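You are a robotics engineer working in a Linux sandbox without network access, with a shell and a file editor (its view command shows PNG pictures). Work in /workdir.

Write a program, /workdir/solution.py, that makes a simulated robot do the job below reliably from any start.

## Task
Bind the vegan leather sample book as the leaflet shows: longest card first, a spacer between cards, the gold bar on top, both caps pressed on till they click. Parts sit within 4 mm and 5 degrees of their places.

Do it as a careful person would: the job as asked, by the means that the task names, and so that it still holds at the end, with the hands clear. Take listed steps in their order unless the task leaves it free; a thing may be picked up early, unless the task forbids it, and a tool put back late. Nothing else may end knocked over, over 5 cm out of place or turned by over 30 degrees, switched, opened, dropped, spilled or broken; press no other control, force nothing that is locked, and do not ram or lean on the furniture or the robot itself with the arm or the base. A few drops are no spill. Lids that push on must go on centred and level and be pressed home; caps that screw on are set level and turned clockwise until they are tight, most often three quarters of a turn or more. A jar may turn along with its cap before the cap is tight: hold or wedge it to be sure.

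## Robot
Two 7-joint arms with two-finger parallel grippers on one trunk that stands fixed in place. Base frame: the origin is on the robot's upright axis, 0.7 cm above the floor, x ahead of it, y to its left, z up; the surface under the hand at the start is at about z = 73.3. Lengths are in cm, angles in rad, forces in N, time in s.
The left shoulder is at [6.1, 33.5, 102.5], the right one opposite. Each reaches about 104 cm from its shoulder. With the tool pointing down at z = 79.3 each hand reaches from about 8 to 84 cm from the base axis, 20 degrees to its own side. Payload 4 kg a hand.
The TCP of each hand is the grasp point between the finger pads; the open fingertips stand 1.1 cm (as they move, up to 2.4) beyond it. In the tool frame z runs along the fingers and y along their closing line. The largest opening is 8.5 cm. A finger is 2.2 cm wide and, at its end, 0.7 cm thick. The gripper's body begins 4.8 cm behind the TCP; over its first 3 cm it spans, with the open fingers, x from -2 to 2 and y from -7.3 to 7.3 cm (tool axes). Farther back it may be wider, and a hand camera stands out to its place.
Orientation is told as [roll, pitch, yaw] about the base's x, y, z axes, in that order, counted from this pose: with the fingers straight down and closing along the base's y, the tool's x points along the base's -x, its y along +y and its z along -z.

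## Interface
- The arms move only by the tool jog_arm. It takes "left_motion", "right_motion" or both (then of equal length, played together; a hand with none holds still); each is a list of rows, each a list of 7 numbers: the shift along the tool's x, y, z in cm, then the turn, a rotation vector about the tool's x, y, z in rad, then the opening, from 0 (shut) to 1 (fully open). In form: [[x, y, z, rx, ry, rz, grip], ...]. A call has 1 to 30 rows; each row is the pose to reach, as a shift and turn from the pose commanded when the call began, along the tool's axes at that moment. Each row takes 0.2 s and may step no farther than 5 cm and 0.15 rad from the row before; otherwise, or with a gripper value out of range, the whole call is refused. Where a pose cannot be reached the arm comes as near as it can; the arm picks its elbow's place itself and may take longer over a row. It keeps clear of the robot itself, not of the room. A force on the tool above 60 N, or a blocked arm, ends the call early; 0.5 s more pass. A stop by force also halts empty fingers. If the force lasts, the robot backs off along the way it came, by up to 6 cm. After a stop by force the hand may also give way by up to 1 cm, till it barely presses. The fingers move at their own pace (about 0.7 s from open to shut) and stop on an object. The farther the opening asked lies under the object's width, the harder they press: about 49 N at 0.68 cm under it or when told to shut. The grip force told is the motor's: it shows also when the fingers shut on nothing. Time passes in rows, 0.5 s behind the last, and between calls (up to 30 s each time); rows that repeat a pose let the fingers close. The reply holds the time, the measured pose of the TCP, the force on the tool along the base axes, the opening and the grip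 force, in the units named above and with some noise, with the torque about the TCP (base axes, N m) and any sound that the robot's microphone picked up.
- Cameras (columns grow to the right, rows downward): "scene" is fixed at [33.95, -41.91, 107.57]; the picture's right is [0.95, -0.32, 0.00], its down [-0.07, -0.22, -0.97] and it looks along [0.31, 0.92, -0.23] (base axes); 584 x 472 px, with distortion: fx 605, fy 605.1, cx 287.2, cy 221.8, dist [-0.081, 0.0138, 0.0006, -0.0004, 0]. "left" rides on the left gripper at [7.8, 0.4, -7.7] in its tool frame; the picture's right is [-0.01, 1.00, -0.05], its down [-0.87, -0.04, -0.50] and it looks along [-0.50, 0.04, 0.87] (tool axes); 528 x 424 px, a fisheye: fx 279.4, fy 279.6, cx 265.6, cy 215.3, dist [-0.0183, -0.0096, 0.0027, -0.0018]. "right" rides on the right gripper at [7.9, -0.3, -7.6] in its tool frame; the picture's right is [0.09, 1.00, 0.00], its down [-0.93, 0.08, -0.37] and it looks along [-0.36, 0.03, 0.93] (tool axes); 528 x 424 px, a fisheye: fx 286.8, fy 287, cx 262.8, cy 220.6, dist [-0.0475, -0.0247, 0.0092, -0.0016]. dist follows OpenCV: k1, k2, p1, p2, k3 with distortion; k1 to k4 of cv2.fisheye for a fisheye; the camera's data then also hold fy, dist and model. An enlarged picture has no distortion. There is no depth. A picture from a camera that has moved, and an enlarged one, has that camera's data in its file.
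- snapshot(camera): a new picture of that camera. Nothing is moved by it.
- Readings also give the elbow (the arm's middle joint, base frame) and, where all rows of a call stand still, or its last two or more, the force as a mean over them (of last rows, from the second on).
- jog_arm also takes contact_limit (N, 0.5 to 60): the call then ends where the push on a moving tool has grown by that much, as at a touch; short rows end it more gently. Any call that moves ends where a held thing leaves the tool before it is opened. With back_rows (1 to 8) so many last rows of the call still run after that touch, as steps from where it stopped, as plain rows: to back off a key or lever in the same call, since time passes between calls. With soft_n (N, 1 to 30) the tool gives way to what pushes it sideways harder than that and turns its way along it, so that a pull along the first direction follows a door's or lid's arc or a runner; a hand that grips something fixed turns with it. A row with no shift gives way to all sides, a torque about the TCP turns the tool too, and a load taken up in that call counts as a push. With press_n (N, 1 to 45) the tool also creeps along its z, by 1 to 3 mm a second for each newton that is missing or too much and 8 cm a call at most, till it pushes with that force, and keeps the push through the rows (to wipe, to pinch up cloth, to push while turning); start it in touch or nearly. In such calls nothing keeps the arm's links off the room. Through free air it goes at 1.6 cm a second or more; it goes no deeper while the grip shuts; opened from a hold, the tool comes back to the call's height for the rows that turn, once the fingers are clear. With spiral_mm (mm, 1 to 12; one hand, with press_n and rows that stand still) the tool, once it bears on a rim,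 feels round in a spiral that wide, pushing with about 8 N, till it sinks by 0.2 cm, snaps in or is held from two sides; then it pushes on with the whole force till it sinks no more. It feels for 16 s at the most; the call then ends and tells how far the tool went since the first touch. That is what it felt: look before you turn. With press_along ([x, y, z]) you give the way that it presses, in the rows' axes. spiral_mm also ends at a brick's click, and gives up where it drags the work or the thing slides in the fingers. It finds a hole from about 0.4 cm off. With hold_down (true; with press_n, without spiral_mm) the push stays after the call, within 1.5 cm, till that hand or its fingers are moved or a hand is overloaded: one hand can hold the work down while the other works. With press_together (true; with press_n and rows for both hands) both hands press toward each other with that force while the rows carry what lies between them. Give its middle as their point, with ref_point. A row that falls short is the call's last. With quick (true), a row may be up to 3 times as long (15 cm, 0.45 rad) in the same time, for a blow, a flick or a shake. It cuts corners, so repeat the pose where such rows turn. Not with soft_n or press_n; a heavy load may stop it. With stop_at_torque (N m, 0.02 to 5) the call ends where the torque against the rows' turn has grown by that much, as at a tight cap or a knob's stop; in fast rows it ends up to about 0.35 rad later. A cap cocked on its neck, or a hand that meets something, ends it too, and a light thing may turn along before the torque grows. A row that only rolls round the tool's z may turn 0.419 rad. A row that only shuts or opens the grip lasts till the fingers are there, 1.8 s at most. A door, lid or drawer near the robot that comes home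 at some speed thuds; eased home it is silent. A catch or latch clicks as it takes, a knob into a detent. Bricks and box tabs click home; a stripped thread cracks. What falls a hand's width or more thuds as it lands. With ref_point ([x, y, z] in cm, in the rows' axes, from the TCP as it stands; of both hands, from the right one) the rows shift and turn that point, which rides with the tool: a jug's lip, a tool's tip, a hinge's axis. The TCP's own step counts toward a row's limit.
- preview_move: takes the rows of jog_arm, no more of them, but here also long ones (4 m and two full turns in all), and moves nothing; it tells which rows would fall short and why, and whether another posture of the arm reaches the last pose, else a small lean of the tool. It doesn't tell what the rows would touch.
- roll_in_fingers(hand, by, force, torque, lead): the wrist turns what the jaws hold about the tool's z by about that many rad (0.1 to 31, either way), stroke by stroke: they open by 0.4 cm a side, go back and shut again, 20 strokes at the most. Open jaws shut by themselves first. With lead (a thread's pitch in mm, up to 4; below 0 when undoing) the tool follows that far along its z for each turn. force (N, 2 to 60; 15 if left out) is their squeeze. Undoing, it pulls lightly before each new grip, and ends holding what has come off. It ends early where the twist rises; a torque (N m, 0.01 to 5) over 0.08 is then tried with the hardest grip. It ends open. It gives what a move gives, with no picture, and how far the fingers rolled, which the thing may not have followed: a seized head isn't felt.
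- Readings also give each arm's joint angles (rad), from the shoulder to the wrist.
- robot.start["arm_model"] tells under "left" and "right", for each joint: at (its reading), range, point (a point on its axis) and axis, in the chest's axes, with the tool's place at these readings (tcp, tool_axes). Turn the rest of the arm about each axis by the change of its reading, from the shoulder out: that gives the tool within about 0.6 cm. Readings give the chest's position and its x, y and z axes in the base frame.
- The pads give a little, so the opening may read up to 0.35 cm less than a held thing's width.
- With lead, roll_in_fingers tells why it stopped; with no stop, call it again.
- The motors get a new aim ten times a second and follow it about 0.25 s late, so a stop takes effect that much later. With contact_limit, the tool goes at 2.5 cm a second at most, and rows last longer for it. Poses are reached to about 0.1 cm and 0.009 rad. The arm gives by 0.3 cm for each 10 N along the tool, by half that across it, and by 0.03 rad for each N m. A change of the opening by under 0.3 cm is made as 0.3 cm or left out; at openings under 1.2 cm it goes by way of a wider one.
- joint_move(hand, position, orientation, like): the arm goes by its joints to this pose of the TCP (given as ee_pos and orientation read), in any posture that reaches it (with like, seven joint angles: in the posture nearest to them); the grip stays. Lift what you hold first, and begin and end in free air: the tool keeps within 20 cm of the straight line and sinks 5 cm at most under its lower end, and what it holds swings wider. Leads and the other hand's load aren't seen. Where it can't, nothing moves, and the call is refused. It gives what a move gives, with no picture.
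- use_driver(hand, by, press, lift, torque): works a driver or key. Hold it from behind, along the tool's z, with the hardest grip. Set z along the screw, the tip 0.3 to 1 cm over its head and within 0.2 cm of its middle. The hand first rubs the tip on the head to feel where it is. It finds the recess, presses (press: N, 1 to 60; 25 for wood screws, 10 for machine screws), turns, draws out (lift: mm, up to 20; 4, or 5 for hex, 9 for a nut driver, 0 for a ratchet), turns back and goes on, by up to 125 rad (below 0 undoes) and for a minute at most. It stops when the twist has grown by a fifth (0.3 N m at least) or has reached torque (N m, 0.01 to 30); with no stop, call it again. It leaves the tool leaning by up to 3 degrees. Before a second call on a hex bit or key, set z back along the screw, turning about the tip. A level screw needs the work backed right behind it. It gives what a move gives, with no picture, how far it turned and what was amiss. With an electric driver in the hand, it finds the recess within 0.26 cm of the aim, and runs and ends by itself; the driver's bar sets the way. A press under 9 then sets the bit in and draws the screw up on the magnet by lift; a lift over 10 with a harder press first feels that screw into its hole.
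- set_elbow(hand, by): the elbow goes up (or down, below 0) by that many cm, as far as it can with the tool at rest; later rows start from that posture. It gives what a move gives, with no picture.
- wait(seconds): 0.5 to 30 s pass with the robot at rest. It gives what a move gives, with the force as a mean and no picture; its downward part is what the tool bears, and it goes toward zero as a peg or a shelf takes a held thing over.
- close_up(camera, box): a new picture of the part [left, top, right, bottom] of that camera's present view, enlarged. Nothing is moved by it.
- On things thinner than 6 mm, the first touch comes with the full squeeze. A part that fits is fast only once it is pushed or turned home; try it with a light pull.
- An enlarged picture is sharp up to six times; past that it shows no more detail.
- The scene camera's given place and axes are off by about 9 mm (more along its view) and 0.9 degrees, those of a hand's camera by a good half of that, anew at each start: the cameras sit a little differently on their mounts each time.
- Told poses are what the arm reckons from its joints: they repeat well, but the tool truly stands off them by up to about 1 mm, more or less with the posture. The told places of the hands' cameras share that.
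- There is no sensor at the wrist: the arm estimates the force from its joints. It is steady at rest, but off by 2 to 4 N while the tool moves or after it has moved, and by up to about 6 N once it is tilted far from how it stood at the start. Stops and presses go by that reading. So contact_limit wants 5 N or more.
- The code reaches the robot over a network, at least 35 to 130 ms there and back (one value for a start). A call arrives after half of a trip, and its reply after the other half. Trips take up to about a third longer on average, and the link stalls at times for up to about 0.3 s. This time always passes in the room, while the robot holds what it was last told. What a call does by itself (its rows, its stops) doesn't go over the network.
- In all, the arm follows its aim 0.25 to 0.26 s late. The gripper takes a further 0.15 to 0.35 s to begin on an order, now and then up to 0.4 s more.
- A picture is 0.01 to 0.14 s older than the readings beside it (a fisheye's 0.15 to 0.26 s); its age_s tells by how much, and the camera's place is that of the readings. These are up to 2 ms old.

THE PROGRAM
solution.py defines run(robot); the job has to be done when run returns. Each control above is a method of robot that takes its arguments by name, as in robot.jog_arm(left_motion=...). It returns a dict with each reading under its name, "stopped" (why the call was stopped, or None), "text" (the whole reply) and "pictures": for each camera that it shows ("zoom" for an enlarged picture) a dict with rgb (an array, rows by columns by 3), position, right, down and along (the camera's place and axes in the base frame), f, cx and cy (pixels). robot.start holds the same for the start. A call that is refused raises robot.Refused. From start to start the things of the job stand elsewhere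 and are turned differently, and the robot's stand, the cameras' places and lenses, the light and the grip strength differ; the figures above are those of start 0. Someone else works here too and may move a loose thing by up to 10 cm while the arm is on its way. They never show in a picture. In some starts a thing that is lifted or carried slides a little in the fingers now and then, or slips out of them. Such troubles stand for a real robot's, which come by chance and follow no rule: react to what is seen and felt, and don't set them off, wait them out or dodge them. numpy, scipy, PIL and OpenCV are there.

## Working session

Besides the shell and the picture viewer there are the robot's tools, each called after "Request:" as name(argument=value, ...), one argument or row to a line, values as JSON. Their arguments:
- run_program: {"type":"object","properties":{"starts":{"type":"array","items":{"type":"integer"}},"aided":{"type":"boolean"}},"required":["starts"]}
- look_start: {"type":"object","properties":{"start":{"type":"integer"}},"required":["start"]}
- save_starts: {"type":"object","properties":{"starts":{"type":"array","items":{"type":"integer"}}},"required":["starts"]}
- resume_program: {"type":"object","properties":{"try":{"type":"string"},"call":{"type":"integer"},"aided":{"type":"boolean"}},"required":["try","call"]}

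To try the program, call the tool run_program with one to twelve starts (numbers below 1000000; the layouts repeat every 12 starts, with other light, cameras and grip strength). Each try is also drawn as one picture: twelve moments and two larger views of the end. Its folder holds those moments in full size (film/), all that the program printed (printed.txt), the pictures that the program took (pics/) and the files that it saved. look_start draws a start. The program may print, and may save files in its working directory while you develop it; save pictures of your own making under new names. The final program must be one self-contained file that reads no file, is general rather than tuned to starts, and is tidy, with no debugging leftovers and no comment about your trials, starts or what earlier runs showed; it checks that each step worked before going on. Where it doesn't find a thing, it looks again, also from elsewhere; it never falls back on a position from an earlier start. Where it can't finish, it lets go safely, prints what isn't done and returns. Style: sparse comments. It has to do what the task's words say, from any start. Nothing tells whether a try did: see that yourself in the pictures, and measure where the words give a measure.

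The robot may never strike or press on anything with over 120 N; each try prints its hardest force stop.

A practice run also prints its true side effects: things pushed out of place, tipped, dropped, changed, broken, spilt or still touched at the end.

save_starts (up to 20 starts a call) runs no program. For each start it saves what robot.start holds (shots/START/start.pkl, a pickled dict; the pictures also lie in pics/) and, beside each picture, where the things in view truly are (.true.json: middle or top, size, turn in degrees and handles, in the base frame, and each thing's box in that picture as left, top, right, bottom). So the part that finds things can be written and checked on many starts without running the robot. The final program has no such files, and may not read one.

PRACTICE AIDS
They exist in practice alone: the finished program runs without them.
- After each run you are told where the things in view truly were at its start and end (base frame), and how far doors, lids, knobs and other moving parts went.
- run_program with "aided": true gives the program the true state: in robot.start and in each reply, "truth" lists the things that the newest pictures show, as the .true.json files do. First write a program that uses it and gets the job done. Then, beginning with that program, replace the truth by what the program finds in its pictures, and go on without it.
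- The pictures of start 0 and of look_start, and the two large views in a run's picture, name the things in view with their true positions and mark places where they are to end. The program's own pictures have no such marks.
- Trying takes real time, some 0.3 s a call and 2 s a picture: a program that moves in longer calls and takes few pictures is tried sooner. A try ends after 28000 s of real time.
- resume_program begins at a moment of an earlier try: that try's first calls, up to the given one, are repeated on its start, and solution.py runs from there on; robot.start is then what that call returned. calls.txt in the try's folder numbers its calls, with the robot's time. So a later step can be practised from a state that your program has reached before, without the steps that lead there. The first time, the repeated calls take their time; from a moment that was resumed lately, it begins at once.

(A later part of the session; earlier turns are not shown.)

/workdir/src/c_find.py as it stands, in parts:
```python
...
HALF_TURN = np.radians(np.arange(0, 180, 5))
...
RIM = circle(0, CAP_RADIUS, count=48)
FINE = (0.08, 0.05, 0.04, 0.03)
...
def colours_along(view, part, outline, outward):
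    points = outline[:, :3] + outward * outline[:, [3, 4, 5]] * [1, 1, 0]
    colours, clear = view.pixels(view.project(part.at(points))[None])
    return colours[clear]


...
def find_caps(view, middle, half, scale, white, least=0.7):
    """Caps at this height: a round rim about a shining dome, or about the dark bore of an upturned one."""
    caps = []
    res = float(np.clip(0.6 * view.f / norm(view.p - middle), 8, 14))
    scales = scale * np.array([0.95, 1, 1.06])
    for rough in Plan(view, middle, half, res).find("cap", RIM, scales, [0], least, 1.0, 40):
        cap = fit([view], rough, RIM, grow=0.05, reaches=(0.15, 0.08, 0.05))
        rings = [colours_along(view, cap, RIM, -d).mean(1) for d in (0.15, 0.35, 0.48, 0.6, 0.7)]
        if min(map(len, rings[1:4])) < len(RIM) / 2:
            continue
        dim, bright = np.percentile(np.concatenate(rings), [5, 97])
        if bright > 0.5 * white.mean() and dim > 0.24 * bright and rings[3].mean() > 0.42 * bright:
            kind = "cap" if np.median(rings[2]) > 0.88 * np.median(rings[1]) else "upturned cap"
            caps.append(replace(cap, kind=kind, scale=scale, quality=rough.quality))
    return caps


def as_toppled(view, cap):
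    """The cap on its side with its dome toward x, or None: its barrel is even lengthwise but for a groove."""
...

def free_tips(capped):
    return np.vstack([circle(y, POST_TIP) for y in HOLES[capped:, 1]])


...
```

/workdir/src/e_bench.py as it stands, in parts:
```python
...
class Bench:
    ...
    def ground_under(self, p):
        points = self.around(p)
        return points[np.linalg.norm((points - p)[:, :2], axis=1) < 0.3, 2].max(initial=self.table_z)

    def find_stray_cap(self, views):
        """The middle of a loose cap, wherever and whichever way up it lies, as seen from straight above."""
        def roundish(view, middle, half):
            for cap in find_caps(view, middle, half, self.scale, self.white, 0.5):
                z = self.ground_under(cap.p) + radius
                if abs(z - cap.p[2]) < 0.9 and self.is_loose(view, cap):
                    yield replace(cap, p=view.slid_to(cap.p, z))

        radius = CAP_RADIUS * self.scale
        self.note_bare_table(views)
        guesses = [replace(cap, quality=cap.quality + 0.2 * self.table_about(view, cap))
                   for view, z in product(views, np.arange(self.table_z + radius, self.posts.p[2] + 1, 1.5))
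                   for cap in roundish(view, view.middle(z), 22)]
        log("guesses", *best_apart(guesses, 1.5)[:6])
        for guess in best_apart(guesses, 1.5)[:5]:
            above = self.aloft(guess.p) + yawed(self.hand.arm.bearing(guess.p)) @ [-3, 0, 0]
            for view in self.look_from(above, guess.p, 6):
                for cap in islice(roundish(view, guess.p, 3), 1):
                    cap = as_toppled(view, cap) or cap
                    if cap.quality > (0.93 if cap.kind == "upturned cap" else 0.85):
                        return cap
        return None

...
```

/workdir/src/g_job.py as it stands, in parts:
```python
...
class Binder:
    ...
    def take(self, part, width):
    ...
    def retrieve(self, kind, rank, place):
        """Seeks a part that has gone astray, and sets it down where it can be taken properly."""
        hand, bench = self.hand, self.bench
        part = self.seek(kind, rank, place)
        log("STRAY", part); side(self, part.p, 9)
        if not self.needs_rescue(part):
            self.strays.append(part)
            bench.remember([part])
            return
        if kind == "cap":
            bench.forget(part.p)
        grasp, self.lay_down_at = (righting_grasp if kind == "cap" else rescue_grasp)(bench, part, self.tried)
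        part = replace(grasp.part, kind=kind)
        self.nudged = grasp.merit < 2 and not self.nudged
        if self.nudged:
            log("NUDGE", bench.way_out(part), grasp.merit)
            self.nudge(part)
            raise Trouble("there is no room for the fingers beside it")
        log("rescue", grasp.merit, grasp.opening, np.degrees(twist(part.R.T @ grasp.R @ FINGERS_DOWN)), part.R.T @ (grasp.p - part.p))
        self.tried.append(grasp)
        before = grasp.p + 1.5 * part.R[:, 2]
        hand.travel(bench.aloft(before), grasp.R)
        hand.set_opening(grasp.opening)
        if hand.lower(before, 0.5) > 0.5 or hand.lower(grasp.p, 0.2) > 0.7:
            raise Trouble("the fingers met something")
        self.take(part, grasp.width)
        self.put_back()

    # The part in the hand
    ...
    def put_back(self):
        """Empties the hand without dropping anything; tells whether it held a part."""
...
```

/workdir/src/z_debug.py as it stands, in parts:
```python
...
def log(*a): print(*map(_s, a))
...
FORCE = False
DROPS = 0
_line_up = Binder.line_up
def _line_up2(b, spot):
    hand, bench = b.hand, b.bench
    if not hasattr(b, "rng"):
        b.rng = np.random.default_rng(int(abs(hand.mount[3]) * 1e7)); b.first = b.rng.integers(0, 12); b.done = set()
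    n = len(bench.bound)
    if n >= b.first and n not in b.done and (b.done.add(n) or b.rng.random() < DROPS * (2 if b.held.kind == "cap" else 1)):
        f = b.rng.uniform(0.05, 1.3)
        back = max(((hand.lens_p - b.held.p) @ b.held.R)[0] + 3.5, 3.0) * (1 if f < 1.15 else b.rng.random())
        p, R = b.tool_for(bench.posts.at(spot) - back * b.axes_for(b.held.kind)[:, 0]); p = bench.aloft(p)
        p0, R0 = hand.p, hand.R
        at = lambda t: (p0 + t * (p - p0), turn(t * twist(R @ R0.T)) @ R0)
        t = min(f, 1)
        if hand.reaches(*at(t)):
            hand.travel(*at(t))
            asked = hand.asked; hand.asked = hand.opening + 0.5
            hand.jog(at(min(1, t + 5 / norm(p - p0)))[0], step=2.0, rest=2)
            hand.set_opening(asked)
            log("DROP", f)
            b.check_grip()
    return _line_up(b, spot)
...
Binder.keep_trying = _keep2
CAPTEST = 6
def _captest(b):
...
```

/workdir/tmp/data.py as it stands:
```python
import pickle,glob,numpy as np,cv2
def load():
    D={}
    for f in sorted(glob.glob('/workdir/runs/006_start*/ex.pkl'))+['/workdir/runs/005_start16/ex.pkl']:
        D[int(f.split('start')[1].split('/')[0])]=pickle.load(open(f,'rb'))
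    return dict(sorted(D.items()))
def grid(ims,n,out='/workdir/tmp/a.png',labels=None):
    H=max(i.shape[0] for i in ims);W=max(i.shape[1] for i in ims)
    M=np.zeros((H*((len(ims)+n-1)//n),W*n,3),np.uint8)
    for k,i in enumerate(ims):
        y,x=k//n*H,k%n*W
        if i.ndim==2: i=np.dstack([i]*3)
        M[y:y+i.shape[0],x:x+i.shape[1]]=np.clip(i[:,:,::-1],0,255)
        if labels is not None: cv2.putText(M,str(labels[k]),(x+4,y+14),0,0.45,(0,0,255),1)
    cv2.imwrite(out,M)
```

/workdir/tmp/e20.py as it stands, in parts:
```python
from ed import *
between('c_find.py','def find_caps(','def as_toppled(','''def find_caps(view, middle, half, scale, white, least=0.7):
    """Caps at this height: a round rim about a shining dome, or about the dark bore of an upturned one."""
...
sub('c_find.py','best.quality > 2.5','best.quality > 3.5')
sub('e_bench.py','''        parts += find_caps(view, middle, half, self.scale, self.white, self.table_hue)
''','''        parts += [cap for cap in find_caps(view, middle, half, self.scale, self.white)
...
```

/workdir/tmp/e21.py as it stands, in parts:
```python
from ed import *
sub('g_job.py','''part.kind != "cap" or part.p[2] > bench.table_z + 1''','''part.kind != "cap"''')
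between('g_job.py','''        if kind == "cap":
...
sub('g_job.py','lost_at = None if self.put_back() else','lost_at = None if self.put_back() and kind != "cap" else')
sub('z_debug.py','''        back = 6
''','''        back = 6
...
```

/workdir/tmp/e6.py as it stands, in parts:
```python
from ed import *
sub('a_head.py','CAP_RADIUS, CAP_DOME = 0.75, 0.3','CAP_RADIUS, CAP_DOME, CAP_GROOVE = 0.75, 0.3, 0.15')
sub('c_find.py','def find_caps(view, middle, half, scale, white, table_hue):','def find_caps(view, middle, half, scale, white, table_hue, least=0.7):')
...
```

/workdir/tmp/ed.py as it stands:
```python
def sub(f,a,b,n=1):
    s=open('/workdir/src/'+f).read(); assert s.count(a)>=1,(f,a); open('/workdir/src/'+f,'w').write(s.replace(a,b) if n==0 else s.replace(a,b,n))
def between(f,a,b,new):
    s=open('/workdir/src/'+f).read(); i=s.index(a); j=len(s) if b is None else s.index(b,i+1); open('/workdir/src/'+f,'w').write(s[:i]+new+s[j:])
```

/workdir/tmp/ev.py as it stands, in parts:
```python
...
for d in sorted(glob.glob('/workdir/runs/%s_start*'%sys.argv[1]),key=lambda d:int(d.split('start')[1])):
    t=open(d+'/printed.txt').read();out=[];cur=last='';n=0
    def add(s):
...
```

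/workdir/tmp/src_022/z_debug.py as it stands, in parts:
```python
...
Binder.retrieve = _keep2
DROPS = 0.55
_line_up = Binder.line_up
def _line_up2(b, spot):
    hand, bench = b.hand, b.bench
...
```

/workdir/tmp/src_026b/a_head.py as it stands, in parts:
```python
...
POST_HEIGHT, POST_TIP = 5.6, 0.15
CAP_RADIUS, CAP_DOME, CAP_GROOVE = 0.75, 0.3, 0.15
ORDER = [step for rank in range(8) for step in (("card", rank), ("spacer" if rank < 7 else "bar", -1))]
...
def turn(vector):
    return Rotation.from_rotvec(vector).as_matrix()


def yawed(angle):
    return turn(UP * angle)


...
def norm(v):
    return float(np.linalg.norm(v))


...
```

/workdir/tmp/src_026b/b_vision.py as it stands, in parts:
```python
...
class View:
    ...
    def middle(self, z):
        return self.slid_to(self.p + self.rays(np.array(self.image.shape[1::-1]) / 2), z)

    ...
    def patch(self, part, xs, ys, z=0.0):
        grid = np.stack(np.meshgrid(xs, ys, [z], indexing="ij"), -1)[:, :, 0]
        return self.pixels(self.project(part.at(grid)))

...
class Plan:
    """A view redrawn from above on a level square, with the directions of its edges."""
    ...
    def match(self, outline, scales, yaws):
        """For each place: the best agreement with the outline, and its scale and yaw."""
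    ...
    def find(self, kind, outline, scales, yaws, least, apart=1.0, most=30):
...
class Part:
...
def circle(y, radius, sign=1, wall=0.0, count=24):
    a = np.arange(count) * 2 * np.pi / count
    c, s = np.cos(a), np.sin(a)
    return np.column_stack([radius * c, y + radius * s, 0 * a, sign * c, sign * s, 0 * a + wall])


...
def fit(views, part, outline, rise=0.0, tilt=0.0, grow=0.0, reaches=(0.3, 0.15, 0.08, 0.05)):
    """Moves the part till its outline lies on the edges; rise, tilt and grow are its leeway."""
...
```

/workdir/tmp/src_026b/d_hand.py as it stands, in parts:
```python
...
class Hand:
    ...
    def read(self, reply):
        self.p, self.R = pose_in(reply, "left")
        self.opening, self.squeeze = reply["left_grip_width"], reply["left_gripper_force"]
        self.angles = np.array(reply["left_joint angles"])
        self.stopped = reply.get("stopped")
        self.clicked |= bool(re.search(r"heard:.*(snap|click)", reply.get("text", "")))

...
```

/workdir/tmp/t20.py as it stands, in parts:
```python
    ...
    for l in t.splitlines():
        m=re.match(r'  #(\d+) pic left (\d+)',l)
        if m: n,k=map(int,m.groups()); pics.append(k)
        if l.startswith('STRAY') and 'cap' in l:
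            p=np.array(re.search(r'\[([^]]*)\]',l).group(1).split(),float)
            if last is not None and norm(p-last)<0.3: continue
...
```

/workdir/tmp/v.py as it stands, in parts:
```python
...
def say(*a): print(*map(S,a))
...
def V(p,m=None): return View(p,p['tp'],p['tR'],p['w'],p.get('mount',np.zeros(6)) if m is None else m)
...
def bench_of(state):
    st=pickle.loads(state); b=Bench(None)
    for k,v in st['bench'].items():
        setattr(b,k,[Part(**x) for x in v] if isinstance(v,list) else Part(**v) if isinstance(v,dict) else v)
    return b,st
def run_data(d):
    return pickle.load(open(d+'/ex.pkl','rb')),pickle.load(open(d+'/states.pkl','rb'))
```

View /workdir/tmp/a.png

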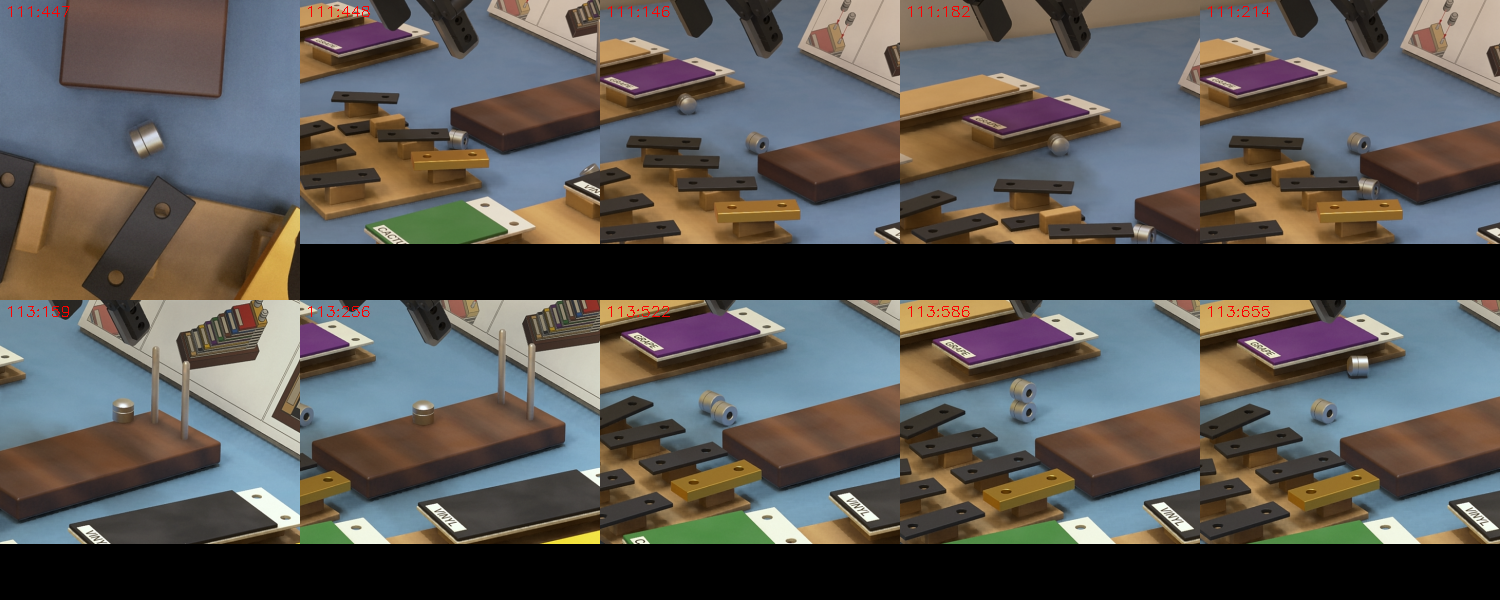

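```bash
cd /workdir/tmp && cat > t21.py <<'E'
from v import *
import re
d='/workdir/runs/028_start111'
shots,states=run_data(d); t=open(d+'/printed.txt').read(); b,_=bench_of(states[max(states)])
K={int(a):int(c) for a,c in re.findall(r'#(\d+) pic left (\d+)',t)};T=[]
for n in (444,466,469,472,528,531):
    v=V(shots[K[n]]); z=b.table_z+0.75*b.scale; mid=v.middle(z)
    for rough in Plan(v, mid, 3, 14).find("cap", RIM, b.scale*np.array([0.95, 1, 1.06]), [0], 0.5, 1.0, 1):
        cap = fit([v], rough, RIM, grow=0.05, reaches=(0.15, 0.08, 0.05))
        rings = [colours_along(v, cap, RIM, -d).mean(1) for d in (0.15, 0.35, 0.48, 0.6, 0.7)]
        dim, bright = np.percentile(np.concatenate(rings), [5, 97])
        say(n,rough,cap.quality,cap.scale/b.scale,float(bright/b.white.mean()),float(dim/bright),float(rings[3].mean()/bright),float(np.median(rings[2])/np.median(rings[1])),b.ground_under(cap.p)-b.table_z)
    g=np.linspace(2.5,-2.5,200); T.append(np.clip(v.patch(Part('cap',mid,np.eye(3),1),g,g)[0],0,255).astype(np.uint8)[:,:,::-1])
cv2.imwrite('a.png',np.hstack(T))
E
python3 t21.py
```

```text
444 <cap [66.03 40.05 74.85] yaw -0.0 tilt 0.0 0.0 s0.879 q0.80> 0.396 0.950 0.885 0.258 0.285 0.912 0.000
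466 <cap [60.04 49.83 74.85] yaw -0.0 tilt 0.0 0.0 s0.879 q0.82> 0.625 0.950 0.961 0.295 0.329 0.807 0.000
469 <cap [66.03 40.05 74.85] yaw -0.0 tilt 0.0 0.0 s0.879 q0.81> 0.375 0.951 0.868 0.296 0.328 0.901 0.000Traceback (most recent call last):
  File "/workdir/tmp/t21.py", line 7, in <module>
    v=V(shots[K[n]]); z=b.table_z+0.75*b.scale; mid=v.middle(z)
              ~^^^
KeyError: 528
```

View /workdir/tmp/a.png

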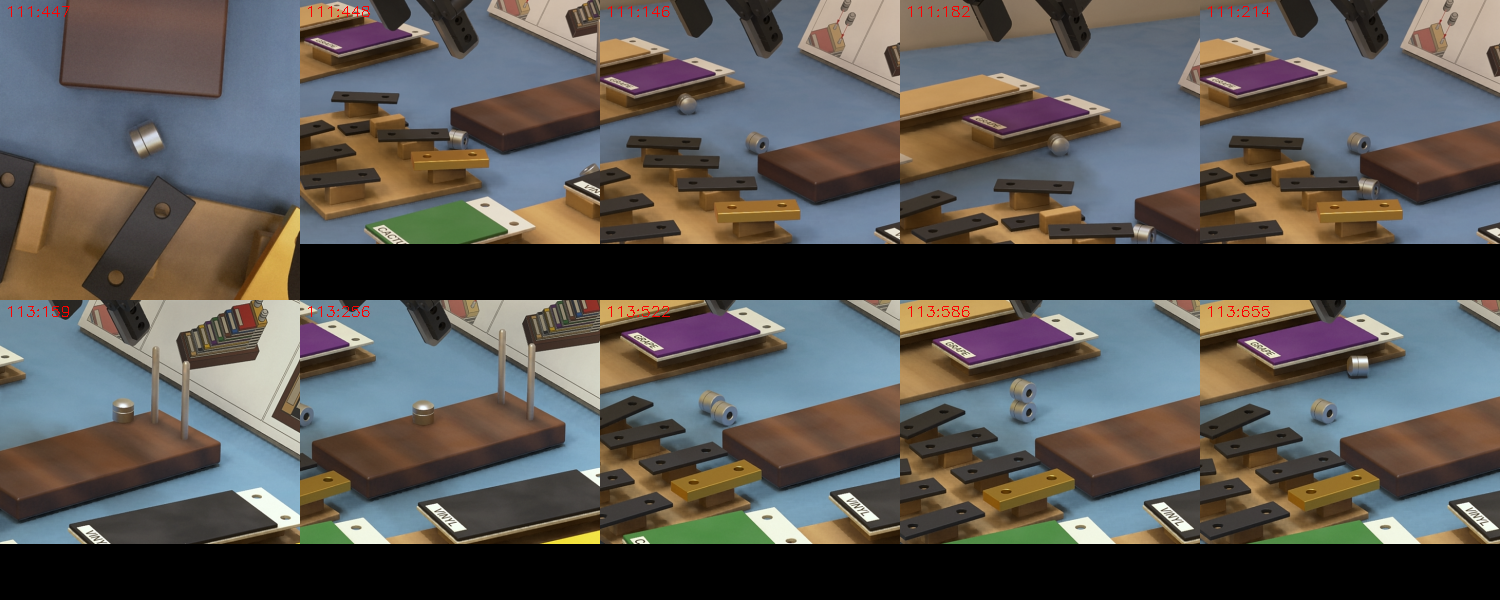

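```bash
cd /workdir/tmp && sed -i 's/(444,466,469,472,528,531)/(444,447,466,469)/' t21.py && python3 t21.py
```

```text
444 <cap [66.03 40.05 74.85] yaw -0.0 tilt 0.0 0.0 s0.879 q0.80> 0.396 0.950 0.885 0.258 0.285 0.912 0.000
447 <cap [60.05 49.3  74.85] yaw -0.0 tilt 0.0 0.0 s0.925 q0.72> 0.417 1.001 1.052 0.379 0.955 1.153 0.000
466 <cap [60.04 49.83 74.85] yaw -0.0 tilt 0.0 0.0 s0.879 q0.82> 0.625 0.950 0.961 0.295 0.329 0.807 0.000
469 <cap [66.03 40.05 74.85] yaw -0.0 tilt 0.0 0.0 s0.879 q0.81> 0.375 0.951 0.868 0.296 0.328 0.901 0.000
```

View /workdir/tmp/a.png

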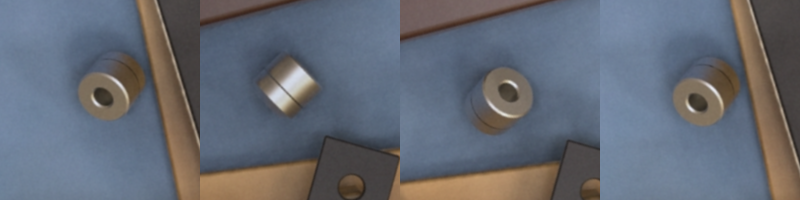

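```bash
cd /workdir/tmp && cat > t22.py <<'E'
from v import *
import re
FOOT=np.vstack([RIM,circle(0,0.3,count=48)])*[0.93,1,1,1,1,1]
T=[];done=[]
for run in ('028_start111','028_start109','028_start113','028_start114'):
  d='/workdir/runs/'+run
  shots,states=run_data(d); t=open(d+'/printed.txt').read(); b,_=bench_of(states[max(states)]); left=0
  for l in t.splitlines():
    if l.startswith('guesses'): G=[np.array(x.split(),float) for x in re.findall(r'\[([^]]*)\]',l)][:5]; left=5
    if l.startswith('STRAY'): left=0
    m=re.match(r'  #(\d+) pic left (\d+)',l)
    if m and left:
        left-=1; v=V(shots[int(m.group(2))]); g=min(G,key=lambda g:norm(v.middle(g[2])-g))
        if norm(v.middle(g[2])-g)>3 or any(r==run and norm(g-q)<0.7 for r,q in done): continue
        done.append((run,g))
        P=Plan(v,g,3,14); f=P.find('cap',FOOT,b.scale*np.array([0.97,1.03,1.08]),HALF_TURN[::6],0.1,1,1)[0]; r=P.find('cap',RIM,b.scale*np.array([0.95,1,1.06]),[0],0.1,1,1)[0]
        x=np.linspace(1.6,-1.6,110); im=np.clip(v.patch(replace(f,R=np.eye(3)),x,x)[0],0,255).astype(np.uint8)[:,:,::-1].copy()
        cv2.putText(im,'%.2f %.2f'%(f.quality,r.quality),(2,12),0,0.42,(0,0,255),1); T.append((f.quality,im))
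T=[im for q,im in sorted(T,key=lambda t:-t[0])][:42]
while len(T)%14: T.append(T[0]*0)
cv2.imwrite('a.png',np.vstack([np.hstack(T[i:i+14]) for i in range(0,len(T),14)]))
E
python3 t22.py
```

```text
(no output)
```

View /workdir/tmp/a.png

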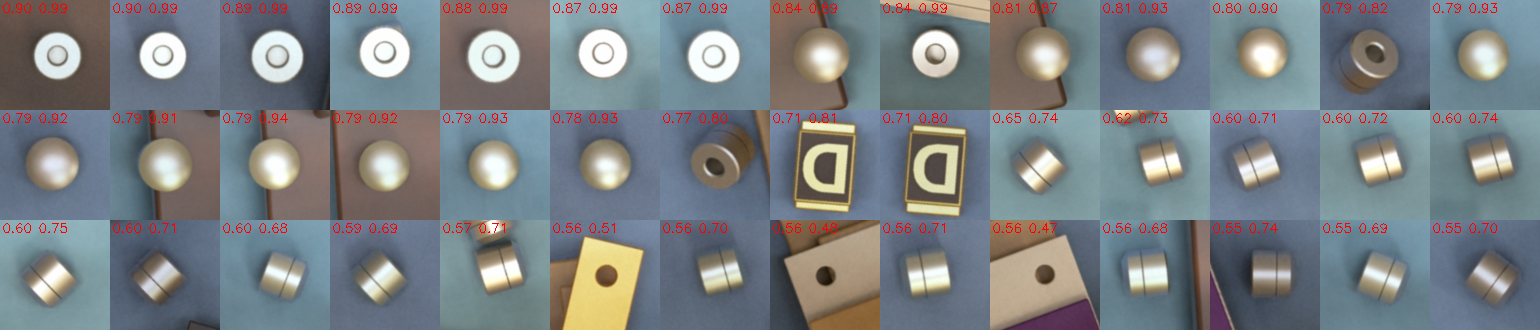

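```bash
cd /workdir/tmp && cat > e22.py <<'E'
from ed import *
between('c_find.py','''        if bright > 0.5 * white.mean() and dim''','''    return caps''','''        domed = rings[3].mean() > 0.42 * bright and np.median(rings[2]) > 0.88 * np.median(rings[1])
        if bright > 0.5 * white.mean() and dim > (0.24 if domed else 0.2) * bright:
            caps.append(replace(cap, kind="cap" if domed else "upturned cap", scale=scale, quality=rough.quality))
''')
sub('c_find.py','def free_tips(','''def as_upturned(view, cap):
    """The cap with its bore up, or None; it may lean on its dome."""
    foot = np.vstack([RIM, circle(0, CAP_BORE, -1, count=48)])
    ways = [cap] + [replace(cap, R=turn(0.5 * yawed(a)[:, 0])) for a in HALF_TURN[::9]]
    quality = max(fit([view], way, foot, tilt=0.3, grow=0.1, reaches=(0.15, *FINE)).quality for way in ways)
    log("foot", quality)
    return replace(cap, kind="upturned cap") if quality > 0.75 else None


def as_standing(cap):
    return cap if cap.kind == "cap" and cap.quality > 0.84 else None


def free_tips(''')
sub('a_head.py','CAP_RADIUS, CAP_DOME, CAP_GROOVE = 0.75, 0.3, 0.15','CAP_RADIUS, CAP_BORE, CAP_DOME, CAP_GROOVE = 0.75, 0.31, 0.3, 0.15')
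sub('e_bench.py','''                    cap = as_toppled(view, cap) or cap
                    if cap.quality > (0.93 if cap.kind == "upturned cap" else 0.85):
''','''                    cap = as_toppled(view, cap) or as_standing(cap) or as_upturned(view, cap)
                    if cap:
''')
sub('g_job.py','''        self.take(part, grasp.width)
        self.put_back()''','''        self.take(part, grasp.width)
        self.tried.clear()
        self.put_back()''')
E
python3 e22.py
python3 - <<'E'
s=open('t22.py').read()
s=s.replace("import re\n","import re\nimport v as vv\nQ=[]\nvv.log=lambda *a:Q.append(a[1])\n")
s=s.replace("        x=np.linspace","        C=find_caps(v,g,3,b.scale,b.white,0.5)\n        if not C: continue\n        f=C[0]; as_toppled(v,f); as_upturned(v,f); f=replace(f,quality=Q[-1]); r=Q[-2]\n        x=np.linspace")
s=s.replace("'%.2f %.2f'%(f.quality,r.quality)","'%.2f %.1f %s'%(f.quality,r.quality,'S' if as_standing(C[0]) else '')").replace('[:42]','[:56]')
open('t23.py','w').write(s)
E
python3 t23.py
```

```text
(no output)
```

View /workdir/tmp/a.png

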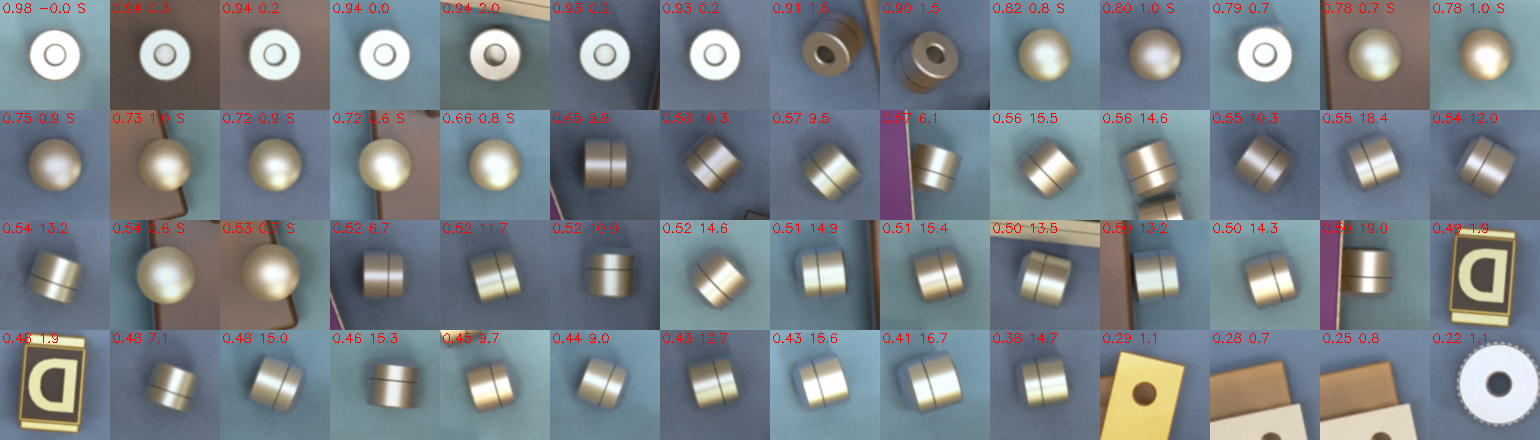

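```bash
cd /workdir/tmp && cat > e23.py <<'E'
from ed import *
between('c_find.py','''        rings = [colours_along(view, cap, RIM, -d)''','''        if bright > 0.5''','''        rings = [colours_along(view, cap, RIM, r - CAP_RADIUS).mean(1) for r in (0.05, 0.15, 0.27, 0.31, 0.42, 0.6)]
        if min(map(len, rings[1:5])) < len(RIM) / 2:
            continue
        dim, bright = np.percentile(np.concatenate(rings), [5, 97])
        domed = rings[1].mean() > 0.42 * bright and min(map(np.median, rings[2:4])) > 0.86 * np.median(rings[4])
''')
sub('z_debug.py','CAPTEST = 6','CAPTEST = 0')
sub('z_debug.py','DROPS = 0\n','DROPS = 0.5\nFIRST = (16, 17)\n')
sub('z_debug.py','b.rng.integers(0, 12)','b.rng.integers(*FIRST)')
E
python3 e23.py; sed -i "s/T.append((f.quality,im))/T.append((f.quality,im)); print('%.2f%s'%(f.quality,'S'*bool(as_standing(C[0]))),end=' ') if f.quality>0.7 or as_standing(C[0]) else 0/" t23.py; python3 t23.py; cd ..; ./build.sh
```

```text
0.80S 0.75S 0.91 0.90 0.93 0.93 0.72S 0.94 0.66S 0.72S 0.54S 0.82S 0.78S 0.94 0.79 0.94 0.78S 0.94 0.98 0.73S 0.53S 
```

Request:
run_program(
  starts=[115,116,117,118,119,120],
)

```text
start 115: the program ran to its end; ended at 985 s after 660 calls; force stops 0; side effects: none; picture: runs/029_start115/film.png
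truly, at the start (base frame, cm): sample book base middle [76.4, 45.9, 77.4], turned -165.0 degrees; cork sample card middle [68.5, 75.3, 75.7], turned -81.0 degrees; spacer strip middle [49.4, 53.2, 75.5], turned -155.0 degrees; vinyl sample card middle [65.5, 31.1, 75.7], turned -85.0 degrees; spacer strip middle [50.5, 47.7, 75.5], turned -168.0 degrees; pineapple sample card middle [66.9, 22.0, 75.7], turned -85.0 degrees; spacer strip middle [51.2, 43.6, 75.5], turned 19.0 degrees; grape sample card middle [71.9, 66.6, 75.7], turned -81.0 degrees; spacer strip middle [52.6, 38.6, 75.5], turned -11.0 degrees; cactus sample card middle [49.2, 29.7, 75.7], turned -85.0 degrees; spacer strip middle [57.0, 55.0, 75.5], turned 178.0 degrees; mushroom sample card middle [53.7, 73.0, 75.7], turned -81.0 degrees; spacer strip middle [57.8, 50.0, 75.5], turned -176.0 degrees; algae sample card middle [51.3, 20.7, 75.7], turned -85.0 degrees; spacer strip middle [58.8, 45.0, 75.5], turned 13.0 degrees; apple sample card middle [56.4, 64.2, 75.7], turned -81.0 degrees
truly, at the end (base frame, cm): sample book base middle [76.5, 46.0, 77.4], turned -164.0 degrees; cork sample card middle [76.6, 46.1, 75.8], turned -165.0 degrees; spacer strip middle [78.3, 40.0, 78.0], turned -164.0 degrees; vinyl sample card middle [76.8, 45.6, 76.3], turned -165.0 degrees; spacer strip middle [78.3, 40.0, 76.4], turned -165.0 degrees; pineapple sample card middle [77.0, 45.0, 76.8], turned -165.0 degrees; spacer strip middle [78.3, 40.0, 77.0], turned 16.0 degrees; grape sample card middle [77.1, 44.3, 77.3], turned -164.0 degrees; spacer strip middle [78.3, 40.0, 79.1], turned 16.0 degrees; cactus sample card middle [77.3, 43.7, 77.9], turned -165.0 degrees; spacer strip middle [78.3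, 40.0, 78.6], turned -164.0 degrees; mushroom sample card middle [77.4, 43.1, 78.4], turned -164.0 degrees; spacer strip middle [78.3, 40.0, 77.5], turned -165.0 degrees; algae sample card middle [77.6, 42.5, 78.9], turned -164.0 degrees; spacer strip middle [78.3, 40.0, 75.9], turned 15.0 degrees; apple sample card middle [77.8, 41.9, 79.5], turned -164.0 degrees

start 116: the program ran to its end; ended at 1056 s after 683 calls; force stops 0; side effects: none; picture: runs/029_start116/film.png
truly, at the start (base frame, cm): sample book base middle [71.4, 50.2, 78.6], turned -175.0 degrees; cork sample card middle [67.0, 73.2, 76.9], turned -93.0 degrees; spacer strip middle [45.3, 54.8, 76.8], turned 24.0 degrees; vinyl sample card middle [69.1, 35.5, 76.9], turned -80.0 degrees; spacer strip middle [47.3, 50.3, 76.8], turned 14.0 degrees; pineapple sample card middle [71.3, 27.1, 76.9], turned -80.0 degrees; spacer strip middle [49.1, 44.6, 76.8], turned 20.0 degrees; grape sample card middle [68.5, 64.5, 76.9], turned -93.0 degrees; spacer strip middle [50.9, 39.7, 76.8], turned 18.0 degrees; cactus sample card middle [53.9, 32.8, 76.9], turned -80.0 degrees; spacer strip middle [51.6, 57.6, 76.8], turned -163.0 degrees; mushroom sample card middle [52.8, 73.9, 76.9], turned -93.0 degrees; spacer strip middle [53.7, 52.6, 76.8], turned 41.0 degrees; algae sample card middle [56.6, 24.5, 76.9], turned -80.0 degrees; spacer strip middle [55.7, 47.2, 76.8], turned -137.0 degrees; apple sample card middle [53.7, 65.2, 76.9], turned -93.0 degrees
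truly, at the end (base frame, cm): sample book base middle [71.6, 50.1, 78.6], turned -176.0 degrees; cork sample card middle [71.6, 50.2, 77.0], turned -176.0 degrees; spacer strip middle [72.0, 43.9, 79.7], turned 4.0 degrees; vinyl sample card middle [71.6, 49.6, 77.5], turned -176.0 degrees; spacer strip middle [72.0, 43.9, 79.2], turned 4.0 degrees; pineapple sample card middle [71.6, 49.0, 78.0], turned -176.0 degrees; spacer strip middle [72.0, 43.9, 77.6], turned 4.0 degrees; grape sample card middle [71.7, 48.3, 78.5], turned -176.0 degrees; spacer strip middle [72.0, 43.9, 78.2], turned 4.0 degrees; cactus sample card middle [71.7, 47.8, 79.1], turned -176.0 degrees; spacer strip middle [72.1, 43.9, 80.3], turned -176.0 degrees; mushroom sample card middle [71.8, 47.1, 79.6], turned -176.0 degrees; spacer strip middle [72.0, 43.9, 78.7], turned 4.0 degrees; algae sample card middle [71.8, 46.5, 80.1], turned -175.0 degrees; spacer strip middle [72.0, 43.9, 77.1], turned -176.0 degrees; apple sample card middle [71.9, 45.9, 80.6], turned -176.0 degrees

start 117: the program ran to its end; ended at 825 s after 583 calls; force stops 0; side effects: none; picture: runs/029_start117/film.png
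truly, at the start (base frame, cm): sample book base middle [66.9, 51.9, 77.3], turned -103.0 degrees; cork sample card middle [69.9, 78.5, 75.7], turned -91.0 degrees; spacer strip middle [43.1, 58.9, 75.5], turned 9.0 degrees; vinyl sample card middle [70.2, 34.7, 75.7], turned -84.0 degrees; spacer strip middle [42.8, 53.7, 75.5], turned -12.0 degrees; pineapple sample card middle [71.8, 25.1, 75.7], turned -84.0 degrees; spacer strip middle [42.3, 48.7, 75.5], turned -7.0 degrees; grape sample card middle [71.6, 68.8, 75.7], turned -91.0 degrees; spacer strip middle [42.3, 43.8, 75.5], turned -4.0 degrees; cactus sample card middle [55.7, 33.3, 75.7], turned -84.0 degrees; spacer strip middle [50.6, 58.4, 75.5], turned -173.0 degrees; mushroom sample card middle [56.6, 78.7, 75.7], turned -91.0 degrees; spacer strip middle [50.4, 53.3, 75.5], turned 24.0 degrees; algae sample card middle [57.9, 23.7, 75.7], turned -84.0 degrees; spacer strip middle [49.3, 48.5, 75.5], turned -176.0 degrees; apple sample card middle [57.6, 69.0, 75.7], turned -91.0 degrees
truly, at the end (base frame, cm): sample book base middle [66.8, 51.8, 77.3], turned -103.0 degrees; cork sample card middle [66.7, 51.9, 75.7], turned -103.0 degrees; spacer strip middle [72.8, 50.4, 76.4], turned 77.0 degrees; vinyl sample card middle [67.3, 51.7, 76.2], turned -103.0 degrees; spacer strip middle [72.8, 50.3, 77.4], turned 76.0 degrees; pineapple sample card middle [67.9, 51.5, 76.7], turned -103.0 degrees; spacer strip middle [72.8, 50.3, 78.5], turned 77.0 degrees; grape sample card middle [68.5, 51.4, 77.3], turned -103.0 degrees; spacer strip middle [72.8, 50.3, 79.0], turned 77.0 degrees; cactus sample card middle [69.1, 51.2, 77.8], turned -103.0 degrees; spacer strip middle [72.8, 50.4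, 76.9], turned -104.0 degrees; mushroom sample card middle [69.7, 51.0, 78.3], turned -103.0 degrees; spacer strip middle [72.8, 50.4, 75.8], turned 77.0 degrees; algae sample card middle [70.3, 50.9, 78.9], turned -103.0 degrees; spacer strip middle [72.8, 50.3, 78.0], turned -103.0 degrees; apple sample card middle [70.9, 50.8, 79.4], turned -103.0 degrees

start 118: the program ran to its end; ended at 988 s after 646 calls; force stops 0; side effects: none; picture: runs/029_start118/film.png
truly, at the start (base frame, cm): sample book base middle [68.4, 55.4, 78.4], turned -86.0 degrees; cork sample card middle [70.0, 79.2, 76.4], turned -86.0 degrees; spacer strip middle [43.8, 58.4, 76.4], turned -172.0 degrees; vinyl sample card middle [69.3, 38.4, 76.4], turned -84.0 degrees; spacer strip middle [43.8, 53.2, 76.4], turned 174.0 degrees; pineapple sample card middle [70.8, 29.7, 76.4], turned -84.0 degrees; spacer strip middle [44.4, 48.5, 76.4], turned 2.0 degrees; grape sample card middle [72.5, 70.5, 76.4], turned -86.0 degrees; spacer strip middle [44.6, 44.3, 76.4], turned 170.0 degrees; cactus sample card middle [54.5, 37.0, 76.4], turned -84.0 degrees; spacer strip middle [50.9, 58.4, 76.4], turned 178.0 degrees; mushroom sample card middle [56.4, 78.2, 76.4], turned -86.0 degrees; spacer strip middle [51.4, 54.3, 76.4], turned 2.0 degrees; algae sample card middle [56.6, 28.3, 76.4], turned -84.0 degrees; spacer strip middle [51.5, 49.3, 76.4], turned 5.0 degrees; apple sample card middle [58.2, 69.5, 76.4], turned -86.0 degrees
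truly, at the end (base frame, cm): sample book base middle [68.5, 55.3, 78.4], turned -87.0 degrees; cork sample card middle [68.4, 55.2, 76.7], turned -87.0 degrees; spacer strip middle [75.3, 55.6, 80.3], turned -87.0 degrees; vinyl sample card middle [69.0, 55.3, 77.3], turned -87.0 degrees; spacer strip middle [75.2, 55.7, 77.4], turned 93.0 degrees; pineapple sample card middle [69.7, 55.3, 77.8], turned -87.0 degrees; spacer strip middle [75.2, 55.6, 78.0], turned 93.0 degrees; grape sample card middle [70.4, 55.3, 78.4], turned -87.0 degrees; spacer strip middle [75.2, 55.6, 79.1], turned -87.0 degrees; cactus sample card middle [71.1, 55.4, 78.9], turned -87.0 degrees; spacer strip middle [75.2, 55.6, 79.7], turned 93.0 degrees; mushroom sample card middle [71.8, 55.4, 79.5], turned -86.0 degrees; spacer strip middle [75.2, 55.6, 76.8], turned -87.0 degrees; algae sample card middle [72.5, 55.4, 80.1], turned -87.0 degrees; spacer strip middle [75.3, 55.6, 78.5], turned 94.0 degrees; apple sample card middle [73.2, 55.5, 80.7], turned -87.0 degrees

start 119: the program ran to its end; ended at 1601 s after 1041 calls; force stops 0; side effects: none; picture: runs/029_start119/film.png
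truly, at the start (base frame, cm): sample book base middle [70.0, 46.5, 78.0], turned -101.0 degrees; cork sample card middle [64.7, 73.6, 76.6], turned -96.0 degrees; spacer strip middle [45.8, 53.8, 76.3], turned 11.0 degrees; vinyl sample card middle [68.6, 31.7, 76.6], turned -87.0 degrees; spacer strip middle [46.9, 49.1, 76.3], turned 14.0 degrees; pineapple sample card middle [69.6, 22.4, 76.6], turned -87.0 degrees; spacer strip middle [48.1, 43.6, 76.3], turned -157.0 degrees; grape sample card middle [65.5, 64.0, 76.6], turned -96.0 degrees; spacer strip middle [48.3, 38.3, 76.3], turned 20.0 degrees; cactus sample card middle [53.9, 31.0, 76.6], turned -87.0 degrees; spacer strip middle [53.1, 54.9, 76.3], turned -10.0 degrees; mushroom sample card middle [51.3, 75.1, 76.6], turned -96.0 degrees; spacer strip middle [53.8, 50.1, 76.3], turned 32.0 degrees; algae sample card middle [55.5, 21.7, 76.6], turned -87.0 degrees; spacer strip middle [55.6, 44.9, 76.3], turned 35.0 degrees; apple sample card middle [51.4, 65.6, 76.6], turned -96.0 degrees
truly, at the end (base frame, cm): sample book base middle [65.6, 60.7, 79.2], turned 148.0 degrees; cork sample card middle [65.7, 61.1, 77.7], turned 148.0 degrees; spacer strip middle [62.3, 55.4, 78.9], turned -32.0 degrees; vinyl sample card middle [65.3, 60.4, 78.1], turned 148.0 degrees; spacer strip middle [62.3, 55.4, 79.4], turned -32.0 degrees; pineapple sample card middle [64.9, 59.8, 78.5], turned 148.0 degrees; spacer strip middle [62.4, 55.6, 77.9], turned 148.0 degrees; grape sample card middle [64.6, 59.2, 78.9], turned 148.0 degrees; spacer strip middle [62.4, 55.6, 78.4], turned -32.0 degrees; cactus sample card middle [64.3, 58.7, 79.3], turned 148.0 degrees; spacer strip middle [62.3, 55.3, 79.9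], turned -32.0 degrees; mushroom sample card middle [64.0, 58.1, 79.7], turned 148.0 degrees; spacer strip middle [62.4, 55.8, 77.4], turned -32.0 degrees; algae sample card middle [63.7, 57.5, 80.2], turned 148.0 degrees; spacer strip middle [62.4, 55.9, 76.9], turned -32.0 degrees; apple sample card middle [63.3, 56.9, 80.6], turned 148.0 degrees

start 120: the program ran to its end; ended at 2271 s after 1653 calls; force stops 0; side effects: ty was pushed out of place; picture: runs/029_start120/film.png
truly, at the start (base frame, cm): sample book base middle [80.7, 35.2, 76.9], turned -86.0 degrees; cork sample card middle [74.2, 61.5, 75.3], turned -111.0 degrees; spacer strip middle [60.4, 45.5, 75.2], turned -23.0 degrees; vinyl sample card middle [71.4, 20.1, 75.3], turned -107.0 degrees; spacer strip middle [58.8, 41.4, 75.2], turned -16.0 degrees; pineapple sample card middle [69.3, 11.1, 75.3], turned -107.0 degrees; spacer strip middle [57.0, 37.3, 75.2], turned -11.0 degrees; grape sample card middle [72.7, 52.2, 75.3], turned -111.0 degrees; spacer strip middle [55.4, 32.4, 75.2], turned 174.0 degrees; cactus sample card middle [57.1, 24.5, 75.3], turned -107.0 degrees; spacer strip middle [67.2, 42.8, 75.2], turned -12.0 degrees; mushroom sample card middle [61.4, 66.4, 75.3], turned -111.0 degrees; spacer strip middle [65.0, 38.4, 75.2], turned 164.0 degrees; algae sample card middle [55.6, 15.3, 75.3], turned -107.0 degrees; spacer strip middle [63.4, 33.9, 75.2], turned 147.0 degrees; apple sample card middle [59.2, 57.4, 75.3], turned -111.0 degrees
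truly, at the end (base frame, cm): sample book base middle [80.7, 35.2, 76.9], turned -86.0 degrees; cork sample card middle [80.6, 35.2, 75.3], turned -86.0 degrees; spacer strip middle [87.0, 35.6, 77.1], turned -86.0 degrees; vinyl sample card middle [81.2, 35.2, 75.8], turned -86.0 degrees; spacer strip middle [87.1, 35.5, 78.7], turned -86.0 degrees; pineapple sample card middle [81.9, 35.2, 76.4], turned -86.0 degrees; spacer strip middle [87.1, 35.6, 76.0], turned -86.0 degrees; grape sample card middle [82.5, 35.3, 76.9], turned -86.0 degrees; spacer strip middle [87.1, 35.6, 75.4], turned 94.0 degrees; cactus sample card middle [83.2, 35.3, 77.4], turned -86.0 degrees; spacer strip middle [87.1, 35.6, 77.6], turned -86.0 degrees; mushroom sample card middle [83.8, 35.4, 78.0], turned -86.0 degrees; spacer strip middle [87.1, 35.6, 78.1], turned 94.0 degrees; algae sample card middle [84.5, 35.4, 78.5], turned -86.0 degrees; spacer strip middle [87.1, 35.6, 76.5], turned 94.0 degrees; apple sample card middle [85.1, 35.4, 79.1], turned -86.0 degrees
```

```bash
cd /workdir && python3 tmp/ev.py 029 1100
```

```text
115 660 |cap8 502:DROP0.1 512:UPT 513:r5.2 537:notstay 549:CAP 575:notfound 585:TOP 586:r4.4 605:notstay 617:TOP 618:r5.4 DONE
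116 683 |cap8 500:thud 501:DROP0.3 514:UPT 515:r5.3 528:#528 joint_move REFUSED it found no way th 530:#530 joint_move REFUSED it found no way th 545:notstay 557:CAP 587:notstay 599:TOP 600:r4.4 620:notstay 632:TOP 633:r5.4 DONE
117 583 |cap8 503:DROP0.0 513:CAP 537:notfound 547:CAP 572:clicked False DONE
118 646 |spacer3 267:AGAIN entry 0.010 |cap8 513:DROP0.9 523:CAP 555:notfound 565:TOP 566:r4.4 586:notstay 599:TOP 600:r5.4 DONE
119 1041 |cap8 496:DROP0.6 506:UPT 507:r4.4 523:NT 544:notfound 554:UPT 555:r5.4 582:notstay 594:TOP 595:r4.4 615:notstay 627:TOP 628:r5.4 664:AGAIN cap False 679:clicked False 692:it did not click 703:TOP 704:NUDGE [ 1.732 -1.     0.   ] 1.950 708:there is no room for the fingers 719:TOP 720:r1.9 727:met 743:CAP 747:NT 747:notfound 760:CAP 761:r4.1 779:NT 779:notfound 909:notfound 1032:CAP 1036:NT 1039:NT 1039:notfound 1040:Stopped at the cap: it was not found. Not do
120 1653 |cap8 501:DROP1.1 540:CAP 547:notstay 559:CAP 587:notfound 708:notfound 815:CAP 819:NT 819:notfound 938:notfound 1057:notfound 1177:notfound 1283:CAP 1284:r4.4 1293:#1293 joint_move REFUSED it found no way t 1295:#1295 joint_move REFUSED it found no way t 1297:#1297 joint_move REFUSED it found no way t 1299:#1299 joint_move REFUSED it found no way t 1301:#1301 joint_move REFUSED it found no way t 1312:NT 1312:notfound 1427:notfound 1542:notfound 1647:CAP 1651:NT 1651:notfound 1652:Stopped at the cap: it was not found. Not do
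```

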